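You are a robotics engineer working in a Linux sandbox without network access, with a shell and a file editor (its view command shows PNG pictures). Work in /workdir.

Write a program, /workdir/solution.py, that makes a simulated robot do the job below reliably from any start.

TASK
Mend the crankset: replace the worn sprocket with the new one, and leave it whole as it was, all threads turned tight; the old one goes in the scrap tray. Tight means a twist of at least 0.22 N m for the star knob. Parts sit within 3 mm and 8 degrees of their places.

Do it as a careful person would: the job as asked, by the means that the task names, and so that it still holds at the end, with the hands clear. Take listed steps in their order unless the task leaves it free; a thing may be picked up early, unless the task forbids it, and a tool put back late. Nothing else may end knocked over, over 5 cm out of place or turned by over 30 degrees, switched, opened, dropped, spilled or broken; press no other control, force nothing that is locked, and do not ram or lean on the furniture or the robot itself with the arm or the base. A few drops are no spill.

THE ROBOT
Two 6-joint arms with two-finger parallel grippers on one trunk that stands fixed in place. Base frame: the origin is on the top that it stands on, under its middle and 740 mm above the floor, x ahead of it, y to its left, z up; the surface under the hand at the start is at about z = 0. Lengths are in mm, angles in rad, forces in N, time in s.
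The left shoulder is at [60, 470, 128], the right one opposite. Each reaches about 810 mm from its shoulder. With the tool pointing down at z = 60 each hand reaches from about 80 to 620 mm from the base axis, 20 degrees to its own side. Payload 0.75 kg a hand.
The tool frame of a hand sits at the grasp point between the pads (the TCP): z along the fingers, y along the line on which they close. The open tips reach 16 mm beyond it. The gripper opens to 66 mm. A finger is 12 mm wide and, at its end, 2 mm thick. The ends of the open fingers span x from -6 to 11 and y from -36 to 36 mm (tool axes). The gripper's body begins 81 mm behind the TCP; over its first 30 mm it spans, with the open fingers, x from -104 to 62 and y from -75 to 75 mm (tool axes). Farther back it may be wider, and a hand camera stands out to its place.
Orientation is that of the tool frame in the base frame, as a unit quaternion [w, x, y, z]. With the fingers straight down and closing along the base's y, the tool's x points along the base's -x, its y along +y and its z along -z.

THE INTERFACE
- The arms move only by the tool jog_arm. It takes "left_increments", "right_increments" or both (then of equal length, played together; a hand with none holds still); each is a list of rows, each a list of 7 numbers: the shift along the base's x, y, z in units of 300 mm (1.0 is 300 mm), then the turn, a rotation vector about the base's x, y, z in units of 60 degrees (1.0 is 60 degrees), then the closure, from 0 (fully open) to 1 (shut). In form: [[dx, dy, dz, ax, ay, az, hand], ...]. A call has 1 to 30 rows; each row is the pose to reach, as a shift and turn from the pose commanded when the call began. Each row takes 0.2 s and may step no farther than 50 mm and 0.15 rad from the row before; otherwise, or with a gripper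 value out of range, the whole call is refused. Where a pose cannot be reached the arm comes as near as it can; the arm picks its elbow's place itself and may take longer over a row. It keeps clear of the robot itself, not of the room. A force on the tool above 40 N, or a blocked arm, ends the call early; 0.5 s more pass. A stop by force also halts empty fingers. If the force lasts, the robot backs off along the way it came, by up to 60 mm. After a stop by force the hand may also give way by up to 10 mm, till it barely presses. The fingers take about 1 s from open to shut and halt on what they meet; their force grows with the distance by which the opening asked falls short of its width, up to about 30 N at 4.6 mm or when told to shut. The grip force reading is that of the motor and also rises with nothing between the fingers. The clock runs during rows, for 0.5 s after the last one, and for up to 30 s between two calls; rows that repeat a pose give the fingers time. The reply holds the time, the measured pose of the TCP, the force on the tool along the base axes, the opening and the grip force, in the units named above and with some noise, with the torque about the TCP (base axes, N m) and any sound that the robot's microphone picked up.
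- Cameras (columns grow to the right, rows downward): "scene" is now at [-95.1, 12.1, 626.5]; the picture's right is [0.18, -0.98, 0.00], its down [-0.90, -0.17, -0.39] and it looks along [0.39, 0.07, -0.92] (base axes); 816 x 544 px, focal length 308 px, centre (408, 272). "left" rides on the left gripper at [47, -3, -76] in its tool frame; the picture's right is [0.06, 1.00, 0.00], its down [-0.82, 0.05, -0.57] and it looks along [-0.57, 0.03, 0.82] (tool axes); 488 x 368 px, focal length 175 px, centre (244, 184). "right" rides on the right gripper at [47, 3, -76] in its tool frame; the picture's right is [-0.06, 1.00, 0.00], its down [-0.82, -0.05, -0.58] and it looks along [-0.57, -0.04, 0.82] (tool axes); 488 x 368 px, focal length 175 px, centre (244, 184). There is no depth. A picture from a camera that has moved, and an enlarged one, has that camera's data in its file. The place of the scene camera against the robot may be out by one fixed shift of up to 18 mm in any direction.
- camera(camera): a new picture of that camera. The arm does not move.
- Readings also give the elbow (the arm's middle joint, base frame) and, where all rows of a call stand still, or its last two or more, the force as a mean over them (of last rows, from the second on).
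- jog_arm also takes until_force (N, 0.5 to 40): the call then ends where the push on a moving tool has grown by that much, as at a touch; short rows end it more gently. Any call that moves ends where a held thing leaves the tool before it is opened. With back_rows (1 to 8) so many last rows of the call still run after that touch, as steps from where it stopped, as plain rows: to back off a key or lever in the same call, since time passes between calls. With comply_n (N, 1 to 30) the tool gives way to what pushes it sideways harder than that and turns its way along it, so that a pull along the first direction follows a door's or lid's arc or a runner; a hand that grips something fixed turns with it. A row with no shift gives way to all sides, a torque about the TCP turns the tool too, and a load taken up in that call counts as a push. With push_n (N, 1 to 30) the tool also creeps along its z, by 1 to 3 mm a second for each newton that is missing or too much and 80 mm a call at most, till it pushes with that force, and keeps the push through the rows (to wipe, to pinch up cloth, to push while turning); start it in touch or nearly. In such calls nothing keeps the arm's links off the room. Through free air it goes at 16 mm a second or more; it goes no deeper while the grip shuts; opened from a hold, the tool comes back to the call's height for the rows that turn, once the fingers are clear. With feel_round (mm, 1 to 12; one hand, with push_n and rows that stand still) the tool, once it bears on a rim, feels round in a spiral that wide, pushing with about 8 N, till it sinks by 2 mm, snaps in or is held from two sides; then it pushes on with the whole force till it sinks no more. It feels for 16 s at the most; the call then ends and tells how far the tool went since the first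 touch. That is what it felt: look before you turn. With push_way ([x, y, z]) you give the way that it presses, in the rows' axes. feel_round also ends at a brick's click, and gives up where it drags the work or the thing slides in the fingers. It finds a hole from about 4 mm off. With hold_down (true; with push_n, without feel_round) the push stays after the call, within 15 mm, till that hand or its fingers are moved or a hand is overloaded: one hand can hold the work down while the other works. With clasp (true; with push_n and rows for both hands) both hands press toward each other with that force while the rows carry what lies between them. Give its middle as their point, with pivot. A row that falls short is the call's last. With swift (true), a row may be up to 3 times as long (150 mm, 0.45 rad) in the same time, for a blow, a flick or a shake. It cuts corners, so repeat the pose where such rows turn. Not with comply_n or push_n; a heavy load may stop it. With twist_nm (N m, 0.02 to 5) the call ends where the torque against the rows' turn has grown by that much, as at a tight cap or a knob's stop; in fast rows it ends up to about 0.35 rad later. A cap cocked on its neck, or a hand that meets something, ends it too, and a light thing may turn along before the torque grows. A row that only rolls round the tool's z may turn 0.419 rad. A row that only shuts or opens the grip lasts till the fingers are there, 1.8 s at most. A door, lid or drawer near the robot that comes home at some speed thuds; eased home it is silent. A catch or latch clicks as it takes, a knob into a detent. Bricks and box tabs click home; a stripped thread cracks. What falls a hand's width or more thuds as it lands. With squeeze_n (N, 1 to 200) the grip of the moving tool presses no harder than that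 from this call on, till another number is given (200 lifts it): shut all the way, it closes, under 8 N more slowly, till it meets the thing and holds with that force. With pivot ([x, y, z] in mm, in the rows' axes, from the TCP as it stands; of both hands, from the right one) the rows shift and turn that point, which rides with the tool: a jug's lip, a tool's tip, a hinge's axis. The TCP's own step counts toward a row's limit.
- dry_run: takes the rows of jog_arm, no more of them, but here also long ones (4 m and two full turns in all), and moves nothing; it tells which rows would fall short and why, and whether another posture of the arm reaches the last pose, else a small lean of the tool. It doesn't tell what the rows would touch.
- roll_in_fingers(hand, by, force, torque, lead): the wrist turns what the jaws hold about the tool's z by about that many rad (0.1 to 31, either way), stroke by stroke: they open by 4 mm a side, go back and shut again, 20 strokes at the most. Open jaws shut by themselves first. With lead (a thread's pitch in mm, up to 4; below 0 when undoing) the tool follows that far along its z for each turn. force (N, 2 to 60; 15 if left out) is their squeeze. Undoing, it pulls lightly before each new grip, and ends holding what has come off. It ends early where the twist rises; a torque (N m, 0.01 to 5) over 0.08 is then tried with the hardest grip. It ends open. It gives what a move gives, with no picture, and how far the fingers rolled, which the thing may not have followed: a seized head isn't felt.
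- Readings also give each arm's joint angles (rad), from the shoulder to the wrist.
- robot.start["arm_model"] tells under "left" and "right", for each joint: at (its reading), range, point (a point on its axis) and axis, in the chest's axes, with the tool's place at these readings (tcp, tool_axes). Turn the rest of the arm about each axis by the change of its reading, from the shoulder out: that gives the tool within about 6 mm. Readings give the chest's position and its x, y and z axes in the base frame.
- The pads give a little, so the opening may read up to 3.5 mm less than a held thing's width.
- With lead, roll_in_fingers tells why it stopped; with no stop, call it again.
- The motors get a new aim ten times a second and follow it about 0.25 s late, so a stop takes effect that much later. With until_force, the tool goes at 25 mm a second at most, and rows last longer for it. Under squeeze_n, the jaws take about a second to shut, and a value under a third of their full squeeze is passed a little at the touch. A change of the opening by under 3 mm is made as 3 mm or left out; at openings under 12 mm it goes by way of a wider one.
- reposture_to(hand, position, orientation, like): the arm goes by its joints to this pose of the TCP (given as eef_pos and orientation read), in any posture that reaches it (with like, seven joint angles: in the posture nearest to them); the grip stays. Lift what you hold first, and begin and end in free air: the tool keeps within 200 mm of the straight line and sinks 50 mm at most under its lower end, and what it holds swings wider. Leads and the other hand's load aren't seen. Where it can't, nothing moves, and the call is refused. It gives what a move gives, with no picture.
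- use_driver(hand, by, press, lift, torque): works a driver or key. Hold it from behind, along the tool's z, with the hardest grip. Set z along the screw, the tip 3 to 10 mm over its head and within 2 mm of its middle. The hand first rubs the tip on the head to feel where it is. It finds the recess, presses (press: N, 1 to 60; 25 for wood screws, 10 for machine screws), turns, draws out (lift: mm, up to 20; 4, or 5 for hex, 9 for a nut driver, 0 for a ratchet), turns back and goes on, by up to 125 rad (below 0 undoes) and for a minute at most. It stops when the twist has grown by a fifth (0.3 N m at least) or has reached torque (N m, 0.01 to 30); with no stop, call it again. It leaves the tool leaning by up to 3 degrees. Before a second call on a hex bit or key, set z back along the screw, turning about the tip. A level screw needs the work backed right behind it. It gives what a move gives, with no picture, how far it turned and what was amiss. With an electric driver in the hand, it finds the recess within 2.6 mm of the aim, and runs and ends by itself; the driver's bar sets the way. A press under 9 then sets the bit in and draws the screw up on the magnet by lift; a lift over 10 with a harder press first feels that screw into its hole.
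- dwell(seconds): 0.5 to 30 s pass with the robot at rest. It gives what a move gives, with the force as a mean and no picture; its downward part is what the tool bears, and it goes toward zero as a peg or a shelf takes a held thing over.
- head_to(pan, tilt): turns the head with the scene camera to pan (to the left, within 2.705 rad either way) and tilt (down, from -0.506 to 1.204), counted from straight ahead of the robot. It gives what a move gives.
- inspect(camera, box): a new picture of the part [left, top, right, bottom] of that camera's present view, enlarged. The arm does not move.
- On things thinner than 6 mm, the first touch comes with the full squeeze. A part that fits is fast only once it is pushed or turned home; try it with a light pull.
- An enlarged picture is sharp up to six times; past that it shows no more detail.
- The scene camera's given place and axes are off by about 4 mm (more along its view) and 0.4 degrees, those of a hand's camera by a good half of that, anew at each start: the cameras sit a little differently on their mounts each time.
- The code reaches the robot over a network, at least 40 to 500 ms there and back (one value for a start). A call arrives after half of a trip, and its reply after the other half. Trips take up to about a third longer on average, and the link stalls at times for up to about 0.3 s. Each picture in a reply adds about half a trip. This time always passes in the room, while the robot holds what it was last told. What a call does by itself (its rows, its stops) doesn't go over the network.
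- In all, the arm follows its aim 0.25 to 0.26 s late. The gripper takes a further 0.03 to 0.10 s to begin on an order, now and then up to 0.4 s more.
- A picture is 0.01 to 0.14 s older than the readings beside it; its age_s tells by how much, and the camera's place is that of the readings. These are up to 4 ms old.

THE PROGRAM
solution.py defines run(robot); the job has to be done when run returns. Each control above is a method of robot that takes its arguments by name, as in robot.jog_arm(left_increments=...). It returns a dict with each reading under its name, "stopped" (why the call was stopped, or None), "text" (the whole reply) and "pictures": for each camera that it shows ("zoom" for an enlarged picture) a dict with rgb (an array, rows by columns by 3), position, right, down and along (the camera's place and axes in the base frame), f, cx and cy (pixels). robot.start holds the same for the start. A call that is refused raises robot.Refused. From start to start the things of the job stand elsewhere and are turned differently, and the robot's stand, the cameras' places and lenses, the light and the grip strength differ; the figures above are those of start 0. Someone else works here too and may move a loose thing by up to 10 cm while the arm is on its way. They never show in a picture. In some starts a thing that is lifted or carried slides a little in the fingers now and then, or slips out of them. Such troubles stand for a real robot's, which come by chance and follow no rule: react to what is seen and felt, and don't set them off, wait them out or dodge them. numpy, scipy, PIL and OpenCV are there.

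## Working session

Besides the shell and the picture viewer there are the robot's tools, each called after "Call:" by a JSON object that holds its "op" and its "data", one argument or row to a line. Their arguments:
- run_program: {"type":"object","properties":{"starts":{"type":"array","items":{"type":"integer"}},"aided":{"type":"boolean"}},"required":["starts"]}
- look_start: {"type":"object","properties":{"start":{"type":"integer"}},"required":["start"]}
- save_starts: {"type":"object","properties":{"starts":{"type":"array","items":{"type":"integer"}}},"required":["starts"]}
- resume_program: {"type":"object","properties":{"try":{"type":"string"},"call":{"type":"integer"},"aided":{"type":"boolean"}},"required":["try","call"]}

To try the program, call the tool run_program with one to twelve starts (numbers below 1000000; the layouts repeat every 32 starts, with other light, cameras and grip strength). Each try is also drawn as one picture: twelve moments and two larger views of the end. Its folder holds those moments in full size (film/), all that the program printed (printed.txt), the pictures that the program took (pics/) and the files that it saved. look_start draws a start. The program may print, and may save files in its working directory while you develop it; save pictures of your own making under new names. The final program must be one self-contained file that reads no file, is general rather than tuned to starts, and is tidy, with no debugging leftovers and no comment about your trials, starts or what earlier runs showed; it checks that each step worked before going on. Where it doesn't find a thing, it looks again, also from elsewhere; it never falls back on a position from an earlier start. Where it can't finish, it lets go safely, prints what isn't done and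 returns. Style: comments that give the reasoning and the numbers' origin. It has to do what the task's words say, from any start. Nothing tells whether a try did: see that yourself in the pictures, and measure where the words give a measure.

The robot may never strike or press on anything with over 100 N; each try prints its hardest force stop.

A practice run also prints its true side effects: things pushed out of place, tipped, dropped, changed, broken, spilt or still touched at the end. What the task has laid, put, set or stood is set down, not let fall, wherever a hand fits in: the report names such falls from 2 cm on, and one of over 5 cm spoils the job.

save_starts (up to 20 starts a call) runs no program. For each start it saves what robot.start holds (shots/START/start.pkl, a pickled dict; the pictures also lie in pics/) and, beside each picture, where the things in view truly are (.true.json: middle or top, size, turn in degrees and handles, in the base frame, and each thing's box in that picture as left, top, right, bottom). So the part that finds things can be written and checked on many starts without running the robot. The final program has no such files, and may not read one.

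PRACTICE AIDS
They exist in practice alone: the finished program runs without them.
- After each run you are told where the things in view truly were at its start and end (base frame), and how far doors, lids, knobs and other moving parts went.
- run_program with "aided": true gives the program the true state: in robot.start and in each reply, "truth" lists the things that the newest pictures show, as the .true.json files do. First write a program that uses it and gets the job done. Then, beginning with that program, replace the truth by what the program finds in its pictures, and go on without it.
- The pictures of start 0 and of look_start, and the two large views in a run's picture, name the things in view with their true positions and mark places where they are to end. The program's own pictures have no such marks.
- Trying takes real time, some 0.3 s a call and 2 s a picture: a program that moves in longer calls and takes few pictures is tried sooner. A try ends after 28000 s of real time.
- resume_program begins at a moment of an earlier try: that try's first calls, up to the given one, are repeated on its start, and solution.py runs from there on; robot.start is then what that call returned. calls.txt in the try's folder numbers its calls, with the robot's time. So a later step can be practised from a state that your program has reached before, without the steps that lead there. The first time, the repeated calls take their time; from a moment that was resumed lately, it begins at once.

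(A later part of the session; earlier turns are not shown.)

```bash
cd /workdir && cat src/5_job.py
```

```text
# ------------------------------------------------------------------------------- bench

GOOD = 0.52                     # a fit is believed if more than about half its edge points match
PROPPED = 0.07                  # a part that leans more than this does not lie flat on the bench
APPROACH = pose([0, 0, -50])    # from this far back the hand's camera sees a whole part


class Cramped(Exception):
    """A part has come to lie where the mounted crank is in the hand's way."""


class Bench:
    """Where the things are, how they are found, and how the hands get about among them."""

    def __init__(self, robot):
        self.robot = robot
        self.parts = make_parts()
        self.knob, self.crank, self.spacer, self.worn, self.new, self.tray = self.parts
        self.arms = [Arm(robot, side) for side in ("left", "right")]
        self.main, self.helper = self.arms  # the arm at the crankset, and the other one
        self.stand = None                   # the pose of the stand, which is screwed to the bench
        self.scene = None                   # the latest picture of the scene camera
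        self.scene_shift = np.zeros(3)      # of that camera against the main arm
        self.bare = None                    # maps of the empty bench and of the instruction card
        self.card = np.zeros(GRID.shape[:2], bool)
        self.tubs = []                      # the grease tub as an obstacle, if it is in view
        self.freed = []                     # parts for which the crank has had to come off

    def stack(self):
        return [part for part in self.parts if part.place == "shaft"]

    def seated(self, part):
        part.place, part.pose = "shaft", raised(self.stand, part.seat)

    def other(self, arm):
        return self.helper if arm is self.main else self.main

    # -------------------------------------------------------------- finding things

    def look_at_scene(self, points=None):
        if points is None:
            view = self.scene = View(self.robot.camera(camera="scene")["pictures"]["scene"])
        else:
            box = self.scene.box_round(points)
            view = View(self.robot.inspect(camera="scene", box=box)["pictures"]["zoom"])
        view.pose[:3, 3] += self.scene_shift
        dev_look(None, view)  #DEV
        return view

    def find_crankset(self):
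        """A red knob over a rusty disc, with an orange handle 100 mm off, that fits the outline."""
        stack = [self.worn, self.spacer, self.crank, self.knob]

        def outline(eye):
            crank, knob = [part.outline(eye - [0, 0, part.seat]) + [0, 0, part.seat, 0, 0, 0]
                           for part in (self.crank, self.knob)]
            return np.vstack([stand_outline(stack)(eye), crank[crank[:, 0] > 30], knob[::2]])
        for pan in (0.0, 0.4, -0.4):
            self.robot.head_to(pan=pan, tilt=1.2)
            scene = self.look_at_scene()
            knobs, handles, discs = [TopView(scene, part.seat + part.colour[2][2]).patches(*part.colour[:2])
                                     for part in (self.knob, self.crank, self.worn)]
            trios = [(norm(k - d) + abs(norm(h - d) - 100), *(k + d) / 2, *(h - d))
                     for k in knobs for h in handles for d in discs]
            for _, x, y, dx, dy in sorted(trios)[:2]:
                guess = pose([x, y, 0], yaw=np.arctan2(dy, dx))
                view = self.look_at_scene(around(guess, 100, 130))
                T = search(view, outline, self.crank.turns(guess, 0.6), 30)
                T, quality = refine(view, outline, T, [20, 20, 20, 0.005, 0.005, 0.1], level(T), widest=16)
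                note("crankset", T[:3, 3], np.degrees(yaw_of(T)).round(1), round(quality, 2))  #DEV
                if quality > GOOD:
                    self.scene_shift[2] -= T[2, 3]
                    self.stand = level(T)
                    for part in stack:
                        self.seated(part)
                    return
        raise GiveUp("the crankset was not found")

    def spot(self, part, view, enlarge):
        """Look for a loose part: by its colour, then by its outline in an enlargement.
        One that has slipped may lie in any posture, also on the mounted sprocket's disc."""
        colour, radius, patch = part.upright.colour
        if part is self.tray:
            found = TopView(view, patch[2]).red_rectangle((158, 168))   # its walls add to its size
            part.pose = part.pose if found is None else found
            return
        allowed = ~self.card
        for other in self.parts:
            if other is not part and other.pose is not None and other.colour[0] == colour:
                offset = GRID - view.in_line(apply(other.pose, other.colour[2]), patch[2])[:2]
                allowed &= abs(offset @ other.pose[:2, :2]).max(2) > 1.2 * other.colour[1]
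        places = [np.r_[xy, patch[2]] for xy in TopView(view, patch[2]).patches(colour, radius, allowed)]
        closeups, fits = {}, [(0, part.posture, part.pose)]

        def consider(posture, T, quality, lying):
            off_level = abs((T - lying)[2, 3])  # a wrong posture tends to fit only at a wrong height
            note("spot", part.name, round(np.degrees(tilt_of(lying @ posture.frame))), T[:3, 3], np.degrees(yaw_of(T)).round(), round(quality, 2))  #DEV
            if quality > GOOD and off_level < 15:
                fits.append((quality - 0.015 * off_level, posture, lying))
        postures = sorted(part.postures, key=lambda posture: posture is not part.posture)
        for part.posture, (k, place), floor in product(postures, enumerate(places), (DISC, 0)):
            x, y, z = part.colour[2]
            foot = at_height(pose(view.in_line(place, floor + z)), floor)
            if floor and not (self.stack() and 25 < apart(foot, self.stand) < 55):
                continue
            if (k, floor) not in closeups:
                middle = level(pose(view.in_line(place, 10)))
                closeups[k, floor] = enlarge(around(middle, radius + patch[0] + 25, 30))
                for other in [] if floor or part is self.crank else self.stack():
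                    closeups[k, floor].hide(other, other.pose)
            closeup = closeups[k, floor]
            T = search(closeup, part.outline, [T @ pose([-x, -y, 0]) for T in part.turns(foot)], 20)
            T, quality = refine(closeup, part.outline, T, [20, 20, 5, 0.01, 0.01, 0.1], level(T, floor))
            consider(part.posture, T, quality, level(T, floor))
            if 0.25 < quality < 0.7 and part in (self.worn, self.new):
                T, match = fit_propped(closeup, part, T)
                if match > quality + 0.15 and tilt_of(T) > PROPPED:
                    consider(part.posture, T, match, at_height(T, 52 * np.sin(tilt_of(T))))
            elif quality < 0.65 and part is self.crank:
                posture, T, match = fit_tumbled(closeup, part, place)
                if tilt_of(posture.frame) > PROPPED:
                    consider(posture, T, match, level(T))
            if fits[-1][0] > 0.75:
                break
        _, part.posture, part.pose = max(fits, key=lambda fit: fit[0])

    def still_there(self, part, view):
        colour, radius, patch = part.colour
        x, y, z = apply(part.pose, patch)
        return any(norm(found - [x, y]) < 15
                   for found in TopView(view, z).patches(colour, radius, ~self.card))

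    def survey(self):
        """With the arms out of the way, note the bare bench and any part that has been moved."""
        for arm in self.arms:
            self.withdraw(arm)
        scene = self.look_at_scene()
        for part in self.parts:
            if part.place == "bench":
                if part.pose is None or part is self.tray or not self.still_there(part, scene):
                    self.spot(part, scene, self.look_at_scene)
        if self.new.pose is not None and not self.card.any():
            # The steel of the stand and of the new sprocket may gleam as white as the card.
            steel = [norm(GRID - T[:2, 3], axis=2) < r for T, r in ((self.stand, 100), (self.new.pose, 65))]
            self.card = TopView(scene, 0).white_sheets(np.any(steel, axis=0))
        # Only the grease tub, 86 mm wide and 60 high, shows yellow over more than the handle's width.
        lid = distance_to(TopView(scene, 60).likeness("yellow") == 0) > 30
        if lid.any():
            self.tubs = [(*GRID[lid].mean(0), 52, 60)]
        self.bare = TopView(scene, 0, blur=1.5).bare()

    def find(self, part):
        """Find a part anew: with the scene camera, then with the hand's from several sides."""
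        part.place, part.pose = "bench", None
        self.survey()
        if part.pose is None:
            for pan in (0.5, -0.5, 0.0):
                self.robot.head_to(pan=pan, tilt=1.2)
                if part.pose is None:
                    self.spot(part, self.look_at_scene(), self.look_at_scene)
        arm = self.main
        for yaw in np.arange(6) * np.pi / 3:
            H = self.stand @ pose(yaw=yaw) @ downward([60, 0, 230], 0)
            if part.pose is None and arm.reaches(H[:2, 3], yaw_of(H), 230):
                if self.room().clearance(arm.shape(66), H[:2, 3], yaw_of(H), 230) > 10:
                    arm.open(66)
                    self.travel(arm, H)
                    self.spot(part, arm.look(), arm.look)
        if part.pose is None:
            raise GiveUp(f"the {part.name} was not found lying where it can be taken")

    def locate(self, arm, part):
        """Measure a part on the bench from close above, where the arm's own error cancels."""
        view = arm.look(part.surroundings(part.pose, 20))
        fallen, propped = part.posture is not part.upright, tilt_of(part.pose) > PROPPED
        lean, fits = 0.1 if fallen or propped else 0.015, []
        for guesses in (part.turns(part.pose, np.pi if part.period < np.pi else 0.4), [part.pose]):
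            T = search(view, part.outline, guesses, 20)
            fits.append(refine(view, part.outline, T, [20, 20, 3, lean, lean, 0.1],
                               at_height(T, part.pose[2, 3]), part.grip, 16 if fallen else 8))
        T, quality = max(fits, key=lambda fit: fit[1])
        note("  locate", part.name, T[:3, 3], dev_err(T, part.pose), round(quality, 2), dev_true(part))  #DEV
        if quality < (0.68 if fallen else GOOD):    # the upright knob shares 0.6 of its upturned outline
            return False
        part.posture, part.pose = (part.posture, T) if propped else part.settle(T)
        return True

    def find_on_shaft(self, part):
        """Look for a part at any height on the shaft, from over it; tell whether it is there."""
        arm, heights, fits = self.main, np.arange(part.seat, STUD_TOP, 8), []
        self.travel(arm, self.stand @ downward([part.grip[0], 0, 168], 0))
        view = arm.look(np.vstack([part.surroundings(raised(self.stand, z), 8) for z in heights]))
        for z in heights:
            guess, outline = raised(self.stand, z), outline_on_shaft(part, z)
            T = search(view, outline, part.turns(guess, np.pi / 2 if z > SHOULDER - 8 else 0.1), 5)
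            # A part that sticks part way is canted, and so is the crank by its handle's weight.
            lean = 0.1 if part is self.crank or z > part.seat else 0.02
            fits.append(refine(view, outline, T, [2, 2, 6, lean, lean, 1], guess))
        T, quality = max(fits, key=lambda fit: fit[1] * (apart(fit[0], self.stand) < 5))
        note("  shaft", part.name, dev_err(T, raised(self.stand, part.seat)), round(quality, 2), dev_true(part))  #DEV
        if quality > 0.6 and apart(T, self.stand) < 5:      # the part below it has some edges in common
            part.place, part.pose = "shaft", T
            return True
        return False

    def measure_grip(self, arm):
        """Measure how the part sits in the fingers, for it may have slid; tell if that worked."""
        part, guess = arm.part, arm.held()
        view = arm.look(np.vstack([part.surroundings(raised(guess, z), 9) for z in (0, -10)]))
        guesses = part.turns(guess, np.pi if part is self.knob else 0.1)
        if part is self.crank:              # it may tip between the pads
            guesses = [arm.hand() @ leaning(a) @ arm.in_hand for a in np.linspace(-0.32, 0.32, 17)]
        outline = outline_on_shaft(part, guess[2, 3]) if apart(guess, self.stand) < 5 else part.outline
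        lean = 0.01 if part in (self.knob, self.spacer) else 0.1
        for slid in (0, 8, 16):
            T = search(view, outline, [raised(T, -slid) for T in guesses], 8)
            T, quality = refine(view, outline, T, [3, 3, 3, lean, lean, 1], raised(guess, -slid),
                                part.grip * [1, 1, 0.6])
            note("  grip", part.name, dev_err(T, guess), (inv(arm.hand()) @ T)[:3, 3], round(quality, 2), arm.gap, dev_true(part))  #DEV
            if quality > GOOD:
                arm.in_hand = inv(arm.hand()) @ T
                return True
        return False

    def sight_stand(self, arm):
        """Trim away what error the arm has here, by the stand as it now shows."""
        view = arm.look(apply(self.stand, rectangle(58, 78, 8, 2, 0)[:, :3]), past_load=True)
        outline = stand_outline(self.stack())
        fits = [refine(view, outline, T, [1, 1, 1, 0.005, 0.005, 0.005], self.stand, (0, 0, 130), 10)
                for T in (self.stand, search(view, outline, [self.stand], 8))]
        T, quality = fits[1] if fits[1][1] > fits[0][1] + 0.05 else fits[0]
        note("  stand", dev_err(T @ pose([0, 0, 104]), self.stand @ pose([0, 0, 104])), round(quality, 2))  #DEV
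        if quality > GOOD:
            arm.trim = self.stand @ inv(T) @ arm.trim

    def calibrate(self, arm, outline, thing, size, above):
        """Calibrate an arm on a thing from poses round `above`, and give the thing's pose."""
        rise = min(60, arm.ceiling(above[:2, 3]) - above[2, 3] - 20)
        inward = (arm.shoulder - above[:3, 3]) * [1, 1, 0]
        inward *= 30 / norm(inward)
        arm.open(66)
        self.travel(arm, raised(above, rise))
        arm.find_aim()
        sightings, guess, misfit = [], thing, 0
        for shift, yaw in (((0, 0, rise), 0), ((0, 0, 15), 0.7), (inward + [0, 0, 25], -0.7), (0, 0)):
            place, yaws = above[:3, 3] + shift, yaw_of(above) + np.linspace(yaw, 0, 5)
            clear = self.room().clearance(arm.shape(), place[:2], yaws, place[2] + 10) > 8
            arm.move(downward(place, [*yaws[clear & arm.reaches(place, yaws, 0)], yaws[-1]][0]))
            if not arm.camera_seat.any():
                arm.seat_camera()
            view = arm.look(around(thing, 105, 0))
            # Until the first sighting the hand may lean about its wrist by 6 degrees and more.
            wrist = raised(arm.hand(), WRIST)[:3, 3]
            guesses = [thing] if sightings else [
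                pose(wrist, rotation([a, b, 0])) @ pose(-wrist) @ thing @ pose(yaw=c)
                for a in (0, -0.07, 0.07) for b in (0, -0.07, 0.07) for c in np.linspace(-0.15, 0.15, 7)]
< truncated lines 257-547 >
...art.period)
        return self.stand @ pose([0, 0, z], yaw=turn) @ inv(arm.in_hand)

    def bring_over_stud(self, yaw=0.0):
        """Hold the part just over the stud and measure it there; tell if it is still well held."""
        arm = self.main
        self.travel(arm, self.lined_up(STUD_TOP + 22, yaw))
        if not (self.measure_grip(arm) and arm.holds_well()):
            return False
        arm.reach(self.lined_up(STUD_TOP + 6, yaw), within=1.2)
        if arm.part is not self.new:        # a sprocket hides the stand
            self.sight_stand(arm)
        return self.measure_grip(arm)

    def wiggle(self, H, size):
        """While pressing, lead the hole once round a circle of `size` mm and rock it about its axis."""
        arm, path = self.main, []
        hole, base = arm.in_hand[:3, 3], arm.joints_for(at_height(H, arm.hand()[2, 3] - 2), arm.q)
        for a in np.arange(11) * np.pi / 5:
            aside = apply(H, hole)[:2] + size * np.array([np.cos(a), np.sin(a)])
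            path.append(arm.sideways(base + LAST_JOINT * 0.035 * size * np.sin(2.5 * a), aside, hole))
        arm.follow(path + [base], free=False)
        note("    wiggle", size, dev_err(arm.hand(), H), arm.force.round())  #DEV

    def put_on(self, part):
        """Slide the held part down the square shaft; if it gets to its seat, let go and say so."""
        arm = self.main
        for _ in range(2):
            if not self.bring_over_stud():
                break
            arm.reach(self.lined_up(STUD_TOP + 3), within=0.8)
            arm.reach(self.lined_up(SHOULDER + 2.5), within=0.3, step=3, free=False)
            sizes = [0.5, 0.9, 1.3, 1.8, 2.4]
            while not arm.lower(self.lined_up(SHOULDER - 6)) and sizes:
                self.wiggle(self.lined_up(SHOULDER), sizes.pop(0))
            if part is self.crank:          # it may have tipped in the fingers and stayed on top
                self.measure_grip(arm)
            if arm.held()[2, 3] < SHOULDER - 2:
                for _ in range(3):
                    if not arm.lower(self.lined_up(part.seat + 2), push=6):
                        self.wiggle(self.lined_up(part.seat), 0.7)
                arm.lower(self.lined_up(part.seat - (1 if part is self.crank else 3)))
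                if part is self.crank:
                    self.measure_grip(arm)
                note("  seated", arm.held()[2, 3] - part.seat)  #DEV
                if arm.held()[2, 3] < part.seat + SEATED:
                    self.release(arm, "shaft")
                    return True
            note("AGAIN", part.name)  #DEV
            arm.rise(STUD_TOP + 14 - arm.held()[2, 3], step=4)
        return False

    # ------------------------------------------------------------------------ knob

    def knob_window(self):
        """The middle of the wrist's strokes, turned away from pole and card."""
        middles = np.array([0, 0.25, -0.25, 0.5, -0.5])
        yaws = yaw_of(self.stand) + middles[:, None] + np.linspace(-0.5, 0.5, 9) * STROKE
        xy = self.stand[:2, 3]
        room = self.room(without=self.knob).clearance(self.main.shape(KNOB_OPENING), xy, yaws, 180)
        return middles[(np.minimum(room, 20) - 1000 * ~self.main.reaches(xy, yaws)).min(1).argmax()]

    def on_knob(self, yaw):
        """The hand's pose on the knob, which stands the higher the less of its thread is engaged."""
        rise = np.clip(STROKES - self.engaged, 0, STROKES) * PITCH * STROKE / (2 * np.pi)
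        return self.stand @ downward(self.knob.grip + [0, 0, self.knob.seat + rise], yaw)

    def regrip_knob(self, yaw):
        """Open, turn the wrist back to where a stroke begins, and shut again."""
        arm, H = self.main, self.on_knob(yaw)
        if arm.closure == 1:
            arm.open(KNOB_OPENING)
            arm.roll(wrap(yaw_of(H) - yaw_of(arm.hand())), 0.38)
        if apart(arm.hand(), H) > 1.3 or abs(arm.hand()[2, 3] - H[2, 3]) > 2:
            arm.reach(H, within=0.8, step=6)
        arm.shut()
        if not self.knob.fills(arm.gap):
            raise Lost

    def comes_up(self):
        """Pull on the knob with about 12 N. If the thread holds it, ease off again."""
        arm = self.main
        aim, z = arm.aim, arm.hand()[2, 3]
        arm.rise(4, step=2)
        note("    pull", (arm.hand()[2, 3] - z).round(1), arm.force.round())  #DEV
        if arm.hand()[2, 3] - z > 2:
            return True
        arm.send([aim])
        return False

    def unscrew_knob(self):
        arm, knob, self.tightened = self.main, self.knob, False
        yaw = self.knob_window() - STROKE / 2
        arm.closure = 1 - KNOB_OPENING / 66
        self.travel(arm, raised(self.on_knob(yaw), 45))
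        arm.reach(raised(self.on_knob(yaw), 28), within=1.5)
        while self.engaged > -STROKES:
            self.regrip_knob(yaw)
            arm.roll(STROKE)
            self.engaged -= 1
            note("  undo", self.engaged, arm.gap, dev_err(arm.hand(), self.on_knob(yaw))[:5], arm.force.round(), arm.twist)  #DEV
            # Once it may be free it is not let go before a pull has shown that it still holds.
            if self.engaged < 6 and self.comes_up():
                self.engaged, knob.pose = 0, pose(arm.hand()[:3, 3] - knob.grip)
                if not self.grasp(arm, knob):
                    raise Lost
                return arm.rise(16, step=4)
        raise GiveUp("the star knob did not come off")

    def start_thread(self, yaw):
        """Set the held knob on the stud and give it a stroke under a light push; tell if it took."""
        arm = self.main
        for _ in range(4):
            if not self.bring_over_stud(yaw):
                break
            arm.reach(self.lined_up(STUD_TOP + 2.5, yaw), within=0.3, step=3, free=False)
            arm.lower(self.lined_up(self.knob.seat, yaw))
            self.wiggle(self.lined_up(STUD_TOP, yaw), 0.8)
            base, hole = arm.joints_for(raised(arm.hand(), -2), arm.q), arm.in_hand[:3, 3]
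            arm.follow([arm.sideways(base - a * LAST_JOINT, self.stand[:2, 3], hole)
                        for a in np.linspace(0, STROKE, 17)], free=False)
            note("  started", arm.held()[:3, 3] - self.stand[:3, 3], arm.force.round(), arm.twist)  #DEV
            if not self.comes_up():
                self.engaged = 1
                self.seated(self.knob)
                return True
            note("AGAIN knob")  #DEV
            arm.rise(15, step=4)
        return False

    def screw_on_knob(self):
        """Screw the held knob on and tighten it; tell whether it is on."""
        arm, yaw = self.main, self.knob_window() + STROKE / 2
        if not self.start_thread(yaw):
            return False
        running, twist = [], 0              # readings of mere friction; the most twist beyond it
        while twist < TIGHT:
            if self.engaged > 2 * STROKES:
                raise GiveUp("the star knob did not come tight")
            self.regrip_knob(yaw)
            turned = 0
            while turned < STROKE - 0.01 and twist < TIGHT:
                # On its seat the twist grows by up to 6 N m per rad, so near it the steps are small.
                step = STROKE if self.engaged < STROKES - 2 else STROKE / 21 if twist < 0.12 else 0.03
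                arm.roll(-step)
                turned += step
                if step == STROKE:
                    running.append(arm.twist)
                twist = max(twist, arm.twist - min(np.median(running), 0.3))
                note("  tighten", self.engaged, round(turned, 2), arm.gap, arm.force.round(), arm.twist, ((arm.aim - arm.q)[5] * 1e3).round(1))  #DEV
            self.engaged += 1
        note("  TIGHT", self.engaged - 1 + round(turned / STROKE, 1), arm.twist, np.median(running))  #DEV
        # A knob that binds early sits askew in its thread, or on a stack that is too high.
        self.tightened = self.engaged > STROKES - 3
        arm.open(KNOB_OPENING)
        arm.rise(45)
        return True

    # ----------------------------------------------------------------------- steps
    # A step starts from wherever its part is, and tells whether it has been seen to succeed.

    def remove(self, part):
        if part.place == "shaft":
            self.survey()
            part.spot = self.parking_spot(part)
            self.take_off(part)
        elif part.pose[2, 3] > DISC / 2 or part.posture is not part.upright:    # it has fallen
            self.pick_up(self.main, part)
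        if part.place == "hand":
            self.park(self.main, part.spot)
        return True

    def shift(self, part):
        self.survey()
        self.pick_up(self.main, part)
        self.park(self.main, self.free_spot(self.main, part, between=part is self.worn))
        return True

    def make_room(self, part):
        """Put in the steps to take the crank off, shift the part away and build up again."""
        above = [other for other in (self.knob, self.crank) if other.place == "shaft"]
        self.steps[:0] = [*product([self.remove], above), (self.shift, part),
                          *product([self.fit], above[::-1])]
        self.freed.append(part)
        note("CRAMPED", part.name)  #DEV

    def is_home(self, part):
        return (part.place == "shaft" and part.pose[2, 3] - self.stand[2, 3] < part.seat + SEATED
                and (part is not self.knob or self.tightened))

    def fit(self, part):
        if self.is_home(part):
            return True
        if part.place == "shaft":
            self.take_off(part)
        else:
            self.pick_up(self.main, part)
        if self.screw_on_knob() if part is self.knob else self.put_on(part):
            self.find_on_shaft(part)
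        else:
            self.park(self.main, part.spot)     # a new grip from the bench holds it straight again
        if self.is_home(part):
            self.seated(part)
        return self.is_home(part)

    def check_tray(self, arm, yaw, place=(-25, 0, 90)):
        """Measure the tray from a place over it; tell whether it stood where it was thought to."""
        tray, before = self.tray, level(self.tray.pose)
        self.travel(arm, pose(before[:3, 3], yaw=yaw) @ downward(place, 0))
        view = arm.look(past_load=True)
        view.keep_red()
        T = search(view, tray.outline, tray.turns(before, 0.4), 60)
        T, quality = refine(view, tray.outline, T, [20, 20, 8, 0.05, 0.05, 0.1], level(T), widest=24)
        note("  locate", tray.name, T[:3, 3], dev_err(T, before), round(quality, 2), dev_true(tray))  #DEV
        if quality < 0.75:                  # two of its sides also match in a wrong place
            self.survey()
            return False
        tray.pose = T
        return apart(T, before) < 15

    def scrap(self, part):
        self.survey()
        arm = max(self.arms, key=lambda arm: arm.ceiling(self.tray.pose[:2, 3]))
        self.pick_up(arm, part)
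        yaw = self.tray_yaw(arm)
        for _ in range(4):                  # the last look is with the sprocket 12 mm over the rim
            if self.check_tray(arm, yaw) and self.check_tray(arm, yaw, (-8, 0, 66)):
                break
        if not self.set_down(arm, pose(apply(self.tray.pose, (0, 0, TRAY_FLOOR)), yaw=yaw), "tray"):
            self.park(arm, part.spot)
            return False
        self.check_tray(arm, yaw)
        if apart(part.pose, self.tray.pose) > 45:       # in a corner it is 30 mm off the middle
            self.find(part)
        return part.place == "tray"

    def tray_yaw(self, arm):
        xy = self.tray.pose[:2, 3]
        yaws = yaw_of(self.tray.pose) + np.arange(4) * np.pi / 2
        room = self.room().clearance(arm.shape(66), xy, yaws, 90)
        score = np.minimum(room, 40) - 4 * abs(wrap(yaws - yaw_of(arm.hand())))
        return yaws[(score - 1000 * ~arm.reaches(xy, yaws, spare=0.2)).argmax()]

    def recover(self, part):
        """The part has slipped from the fingers: back off and see where it went."""
        arm = next((arm for arm in self.arms if arm.part), self.main)
        note("LOST", part.name, arm.hand()[:3, 3])  #DEV
        near_shaft = arm is self.main and apart(arm.hand(), self.stand) < part.grip[0] + 60
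        arm.open(part.width + 20)
        arm.rise(45)
        part.posture = part.upright
        if not arm.aim_known:
            self.withdraw(arm)
        if not (near_shaft and self.find_on_shaft(part)):
            part.posture = part.postures[0]
            self.find(part)

    def prepare(self):
        """Find everything, and calibrate the arm at the crankset on it."""
        self.find_crankset()
        self.main, self.helper = sorted(self.arms, key=lambda arm: -arm.ceiling(self.stand[:2, 3]))
        self.survey()
        for z in (178, 200, 225):
            above = self.stand @ downward([0, 0, z], 0)
            stand = self.calibrate(self.main, stand_outline(self.stack()), self.stand, 120, above)
            if self.main.calibrated:
                break
        else:
            raise GiveUp("the hand's camera did not find the crankset")
        shift = (stand - self.stand)[:3, 3]
        self.scene_shift += shift
        self.stand = stand
        for part in self.parts:
            if part.place == "shaft":
                self.seated(part)
            elif part.pose is None:
                self.find(part)
            else:
                part.pose = pose(shift) @ part.pose

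    def work(self):
        self.prepare()
        attempts = 0
        while self.steps:
            (step, part), attempts = self.steps[0], attempts + 1
            if attempts > 7:
                raise GiveUp(f"seven attempts to {step.__name__} the {part.name} failed")
            note("==", step.__name__, part.name)  #DEV
            try:
                if step(part):
                    self.steps, attempts = self.steps[1:], 0
            except Lost:
                self.recover(part)
            except Cramped:
                self.make_room(part)

    def clear_hands(self):
        """Set down what is still held, and take the hands away."""
        for arm in self.arms:
            try:
                if arm.part:
                    self.park(arm, arm.part.spot)
                if arm.closure == 1:
                    arm.open(KNOB_OPENING)
                self.withdraw(arm)
            except (GiveUp, Lost, self.robot.Refused) as reason:
                print(f"The {arm.side} hand could not be cleared: {reason!r}")


def run(robot):
    job = Job(robot)
    try:
        job.work()
        print("The new sprocket is on, the star knob is tight and the worn one is in the tray.")
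    except Exception as reason:             # whatever it was, the hands must still let go safely
        not_done = "; ".join(f"{step.__name__} the {part.name}" for step, part in job.steps)
        print(f"Stopped: {reason}. Not done: {not_done}.")
        note(traceback.format_exc())  #DEV
    job.clear_hands()
```

```bash
cd /workdir && sed -n 255,550p src/5_job.py
```

```text
                pose(wrist, rotation([a, b, 0])) @ pose(-wrist) @ thing @ pose(yaw=c)
                for a in (0, -0.07, 0.07) for b in (0, -0.07, 0.07) for c in np.linspace(-0.15, 0.15, 7)]
            T, quality = refine(view, outline, search(view, outline, guesses, 30),
                                [20, 20, 20, 0.1, 0.1, 0.1], widest=10)
            note("sighting", round(quality, 2))  #DEV
            if quality > GOOD:
                sightings.append((quality, arm.q, inv(view.pose) @ T))
                thing, misfit = arm.calibrate(sightings, guess, size)
                if misfit > 1:              # mm; they disagree, so the poorest fit was a wrong one
                    sightings = sorted(sightings, key=lambda sighting: sighting[0])[1:]
                    thing, misfit = arm.calibrate(sightings, guess, size)
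        arm.calibrated = len(sightings) >= 3 and misfit <= 1
        return thing

    # -------------------------------------------------------------------- planning

    def room(self, without=None, planned=()):
        """The obstacles, with parts at `planned` poses as well. Of the part `without` only that
        counts which stands well above the fingers that take it."""
        # The trunk is a pole that leans backward from its foot; the arms have feet of their own.
        cylinders = [(0, 0, 56, 12), (0, 0, 34, 230)] + [(x, 0, 34, 700) for x in (-40, -80, -120, -160)]
        for x, y, _ in (arm.shoulder for arm in self.arms):
            cylinders += [(x, y, 105, 30), (x, y, 65, 200), (x - 140, y, 60, 90)]
        bodies = [(self.stand, [(x, y, 30, 0, 11) for x in (-28, 0, 28) for y in (-48, -16, 16, 48)]),
                  (self.stand, [(0, 0, 48, 0, 36), (0, 0, 9, 0, STUD_TOP)])]
        for part in self.parts:
            if part.place != "hand" and part.pose is not None:
                tall = part.body[:, 4] > part.grip[2] + 30
                bodies.append((part.pose, part.body[tall] if part is without else part.body))
        bodies += [(T, part.upright.body) for part, T in planned]
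        for T, body in bodies:
            for x, y, r, _, top in body:
                x, y, top = apply(T, (x, y, top))
                cylinders.append((x, y, r, top))
        return Room(cylinders + self.tubs, self.card)

    def travel(self, arm, goal):
        """Go up, across and down to a hand pose, as low as keeps clear of everything."""
        room, shape = self.room(), arm.shape()

        def clearance(poses):
            places = np.array([H[:3, 3] for H in poses])
            yaws = np.array([yaw_of(H) for H in poses])
            return room.clearance(shape, places[:, :2], yaws, places[:, 2] - 5).min()
        for higher in (0, 60):
            start, ways = arm.hand(), []
            # A detour close by the shoulder leads round the card, which stands farther out.
            bearing = -1.25 * np.sign(arm.shoulder[1])
            roll = (arm.polar(start)[3] + arm.polar(goal)[3]) / 2
            detour = pose(arm.shoulder, yaw=bearing) @ downward([230, 0, 0], roll)
            # An end may lie close to the card or the pole. The way need not be clearer than that,
            # but if that leaves no margin at all it has to pass over everything else.
            enough = min(12, clearance([arm.over(H, max(H[2, 3], 200)) for H in (start, goal)]) - 4)
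            lowest = max(start[2, 3], goal[2, 3], 200 * (enough < 3)) + higher
            for z in np.arange(lowest, max(lowest, 325) + 1, 12):
                for stops in ([start, goal], [start, detour, goal]):
                    corners = [arm.over(H, z) for H in stops]
                    poses = [H for a, b in zip(corners, corners[1:]) for H in arm.path(a, b, 12)]
                    ways.append((min(clearance(poses), enough), corners))
                if max(way[0] for way in ways) >= enough:
                    break
            corners = max(ways, key=lambda way: way[0])[1]
            note("  travel", goal[:3, 3].round(), np.degrees(yaw_of(goal)).round(), "z", corners[0][2, 3].round(), len(corners), round(max(way[0] for way in ways)), round(enough))  #DEV
            if arm.move(*corners, goal):
                return
        raise GiveUp(f"the {arm.side} arm's way is blocked")

    def withdraw(self, arm):
        """Take the hand back in front of its shoulder, where it hides nothing."""
        if apart(arm.hand(), arm.rest) > 120 or arm.hand()[2, 3] < 250:
            roll = np.clip(arm.polar(arm.hand())[3], -ROLL_LIMIT, ROLL_LIMIT)
            self.travel(arm, downward(arm.rest[:3, 3], roll))
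        if arm.calibrated and not arm.aim_known and not arm.part:
            arm.find_aim()

    def step_aside(self, arm):
        """A part may have lain partly under the crank: draw it clear before it is lifted higher."""
        H, shifts = arm.hand(), np.mgrid[-42:43:6, -42:43:6].reshape(2, -1).T
        clear = self.room().clearance(arm.shape(H=H), shifts)
        shift = shifts[(np.minimum(clear, 6) - 0.1 * norm(shifts, axis=1)).argmax()]
        if shift.any():
            note("ASIDE", shift, clear[len(clear) // 2].round())  #DEV
            arm.move(pose([*shift, 0]) @ H, step=8)

    def hold_for(self, arm, part):
        """The roomiest hold on a part on the bench that the arm can take, and the hand's pose."""
        room, grip = self.room(without=part), part.pose @ pose(part.grip)

        def clearance(hold):
            H, gap = grip @ hold.hand, part.width + 20
            return room.clearance(arm.shape(gap, H) + arm.shape(gap, H @ APPROACH))

        def cost(hold):
            clear, turn = clearance(hold), abs(wrap(yaw_of(grip @ hold.hand) - yaw_of(arm.hand())))
            return hold.cost - min(clear, 20) + 4 * max(6 - clear, 0) + 2 * turn * part.round

        def possible(hold):
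            # A little overlap is worth a try, as the cylinders are stouter than what they stand for.
            H = grip @ hold.hand
            return clearance(hold) > -10 and arm.can_take(H) and arm.can_take(H @ APPROACH)
        hold = next(filter(possible, sorted(part.holds, key=cost)), None)
        if (not hold or clearance(hold) < 2) and self.crank.place == "shaft":
            if part not in self.freed and apart(grip, self.crank.pose @ pose(self.crank.grip)) < 130:
                raise Cramped
        if not hold:
            raise GiveUp(f"the {part.name} lies where the hand cannot get at it")
        note("  grasp", "ODD" if hold.then else "", round(np.degrees(np.pi - tilt_of(grip @ hold.hand))), round(hold.cost), "room", clearance(hold).round())  #DEV
        return hold, grip @ hold.hand

    def parking_spot(self, part):
        """A spot for a part off the shaft. The larger ones that are still to come choose first."""
        planned = []
        for other in (self.worn, self.crank, self.knob, self.spacer):
            if other is part or other.place == "shaft":
                planned.append((other, self.free_spot(self.main, other, other is self.worn, planned)))
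        return dict(planned)[part]

    def free_spot(self, arm, part, between=False, planned=()):
        """A pose for the part on bare bench, with room for the hand as it holds it now and as it
        will take it again. With `between`, both arms should reach it; without, that space is left free."""
        rebuilt = [(other, raised(self.stand, other.seat)) for other in (self.new, self.crank, self.knob)]
        room = self.room(part, [*rebuilt, *planned])
        xy = GRID[::3, ::3].reshape(-1, 2)
        xy = xy[arm.reaches(xy, z=140) & self.bare[cell_of(xy)] & (abs(xy[:, 1]) < abs(arm.shoulder[1]))]
        xy, yaws = xy[:, None], np.arange(12) * np.pi / 6
        under_grip = pose(part.grip * [-1, -1, 0])
        now = arm.placing(under_grip) if arm.part else raised(part.holds[0].hand, part.grip[2])
        again = min(part.holds, key=lambda hold: hold.cost + 2 * abs(wrap(yaw_of(hold.hand) - yaw_of(now))))
        hands = [now, raised(again.hand, part.grip[2])]
        load = [(x - part.grip[0], y, r, 0) for x, y, r, _, _ in part.body]
        gap = room.clearance(sum((arm.shape(part.width + 20, H) for H in hands), load), xy, yaws)
        margin = Room([], ~self.bare).clearance(load, xy, yaws)
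        least = np.minimum(gap, margin + 4)
        # Clearance counts most; then a short way, and keeping off the arm's own foot.
        score = 4 * np.minimum(least, 12) + np.minimum(least, 28) - 3 * abs(wrap(yaws - yaw_of(self.stand)))
        stretch = norm(xy - arm.shoulder[:2], axis=2)
        score -= 0.1 * norm(xy - self.stand[:2, 3], axis=2) + 0.3 * np.maximum(245 - stretch, 0)
        shared = self.other(arm).reaches(xy, z=150)
        score += 45 * shared if between else -0.2 * np.maximum(150 - abs(xy[..., 1]), 0)
        reached = [arm.reaches(xy, yaws + yaw_of(H), spare=0.3) for H in hands]
        usable = (least >= 2) & np.all(reached, axis=0)
        while usable.any():
            i, j = np.unravel_index(np.where(usable, score, -np.inf).argmax(), score.shape)
            place = pose([*xy[i, 0], 0], yaw=yaws[j])
            if all(arm.can_take(place @ H) for H in hands):
                note("spot for", part.name, xy[i, 0], np.degrees(yaws[j]).round(), gap[i, j].round(), margin[i, j].round())  #DEV
                return place @ under_grip
            usable[norm(xy - xy[i], axis=2)[:, 0] < 35, j] = False
        raise GiveUp(f"there is no room on the bench for the {part.name}")


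# --------------------------------------------------------------------------------- job

STROKE = 2 * np.pi / 3      # one turn of the wrist on the knob: two of its six lobes
STROKES = 18                # the knob has 7.5 mm of the stud's thread in it when tight
SEATED = 6.5                # a part stuck on the shoulder is 15 mm high or more, the loose crank up to 4
KNOB_OPENING = 54.0         # 5 mm a side clear of the knob's lobes
TIGHT = 0.38                # the 0.22 N m asked, plus five times the noise of the twist reading


class Job(Bench):
    """The handling of the parts, and the order of the work."""

    def __init__(self, robot):
        super().__init__(robot)
        self.engaged = STROKES              # how many strokes the knob is into its thread
        self.tightened = False              # whether it has been turned tight on its seat again
        self.steps = [(self.remove, part) for part in (self.knob, self.crank, self.spacer, self.worn)]
        self.steps += [(self.fit, part) for part in (self.new, self.spacer, self.crank, self.knob)]
        self.steps += [(self.scrap, self.worn)]

    # --------------------------------------------------------- to and from the bench

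    def grasp(self, arm, part):
        """Shut the fingers; tell whether they hold something of the part's width."""
        arm.shut()
        note("  shut", part.name, arm.gap, arm.force.round())  #DEV
        if not part.fills(arm.gap):
            return False
        arm.part, arm.in_hand, part.place = part, inv(arm.hand()) @ part.pose, "hand"
        arm.in_hand[1, 3] -= apply(arm.in_hand, part.grip)[1]       # the fingers centre it
        return True

    def release(self, arm, place):
        part = arm.part
        arm.move(arm.hand(), free=False)    # ease off first, or the hand springs down
        part.place, part.pose = place, arm.held()
        arm.open(part.width + 16)
        arm.rise(45)

    def pick_up(self, arm, part, alone=False):
        """Take a part from the bench. If it is too far, the other arm first lays it nearer."""
        for attempt in range(12):
            if not arm.reaches(apply(part.pose, part.grip), z=80 if alone else 115):
                if alone:
                    raise GiveUp(f"the {part.name} lies out of reach")
                self.survey()
                other = self.other(arm)
                self.pick_up(other, part, alone=True)
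                self.park(other, self.free_spot(other, part, between=True))
                self.survey()
                continue
            if not arm.calibrated:
                above = arm.over(self.hold_for(arm, part)[1], 80)
                part.pose = self.calibrate(arm, part.outline, part.pose, 30, above)
            elif not arm.aim_known:
                self.withdraw(arm)
            hold, H = self.hold_for(arm, part)
            arm.closure, yaw = 1 - (part.width + 20) / 66, yaw_of(part.pose)
            self.travel(arm, H @ APPROACH)
            if not (arm.calibrated and self.locate(arm, part)):
                if attempt % 2:             # it may be there, but lie otherwise than it seemed from afar
                    part.posture = part.postures[0]
                    self.spot(part, arm.look(), arm.look)
                else:
                    self.find(part)
                continue
            turn = yaw - yaw_of(part.pose)  # the new fit may be any of the turns that look alike
            part.pose = part.pose @ pose(yaw=turn - wrap(turn, part.period))
            goal = part.pose @ pose(part.grip, yaw=part.round * wrap(turn, part.period)) @ hold.hand
            if apart(goal, H) > 6:          # the hold was chosen for another place
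                continue
            arm.reach(goal @ pose([0, 0, -28]), within=1.5)
            arm.reach(goal, step=6, free=False)
            if norm((goal - arm.hand())[:3, 3]) > 7 or not self.grasp(arm, part):
                arm.open(part.width + 20)
                arm.rise(45)
                continue
            if part.pose[2, 3] < DISC / 2 and tilt_of(part.pose) < PROPPED:
                part.spot = pose([*part.pose[:2, 3], 0], yaw=yaw_of(goal if part.round else part.pose))
            arm.rise(25, step=6)
            self.step_aside(arm)
            if not hold.then:
                return
            arm.rise(60 if part is self.crank else 20)      # room for it to swing upright
            arm.in_hand, part.posture = arm.in_hand @ hold.change, hold.then
            self.park(arm, self.free_spot(arm, part))
        raise GiveUp(f"the {part.name} could not be picked up")

    def set_down(self, arm, spot, place, early=10):
        """Lower the held part onto a spot till it bears, and let go unless it bore too `early`."""
        part = arm.part
        self.travel(arm, raised(arm.placing(spot), 25))
        if tilt_of(arm.hand()) > np.pi - 0.25:      # the outlines are those seen from above
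            self.measure_grip(arm)
        H = arm.placing(spot)
        arm.reach(raised(H, 7), within=2, step=6, free=False)
        arm.lower(raised(H, -1 if part is self.crank else -6), push=5)      # the crank would tip
        if arm.held()[2, 3] > spot[2, 3] + early:
            note("EARLY", arm.held()[:3, 3])  #DEV
            arm.rise(30)
            return False
        self.release(arm, place)
        part.pose = level(part.pose, spot[2, 3])
        if not self.locate(arm, part):
            self.find(part)
        return True

    def park(self, arm, spot):
        for early in (10, 10, 22):          # if it bears early everywhere, it hangs low in the fingers
            if self.set_down(arm, spot, "bench", early):
                return
            self.survey()
            spot = self.free_spot(arm, arm.part, between=arm.part is self.worn)
        raise GiveUp(f"the {arm.part.name} could not be set down")

    # --------------------------------------------------------- off and onto the shaft

    def take_off(self, part):
        """Draw the topmost part up off the shaft."""
        if part is self.knob:
            return self.unscrew_knob()
        arm = self.main
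        H = self.stand @ downward(part.grip + [0, 0, part.pose[2, 3]], 0)
        for higher in (2, 5, 0):            # rather too high than on the next part down
            arm.closure = 1 - (part.width + 20) / 66
            self.travel(arm, at_height(H, 160))
            self.sight_stand(arm)
            arm.reach(raised(H, 25), within=1.5)
            arm.reach(raised(H, higher), within=0.5, step=6, free=False)
            if self.grasp(arm, part):
                return arm.move(at_height(H, STUD_TOP + 14 + part.grip[2]), step=4, free=False)
            arm.open(part.width + 20)
        arm.rise(45)
        self.find(part)                     # it was not on the shaft after all
        self.pick_up(arm, part)

    def lined_up(self, z, yaw=0.0):
        """The hand's pose that holds its part in line with the shaft, the underside at height z."""
        arm = self.main
        turn = yaw_of(arm.held()) - yaw_of(arm.hand()) + yaw
        if arm.part is not self.knob:       # the hole is square
            turn -= wrap(turn, arm.part.period)
        return self.stand @ pose([0, 0, z], yaw=turn) @ inv(arm.in_hand)

    def bring_over_stud(self, yaw=0.0):
```

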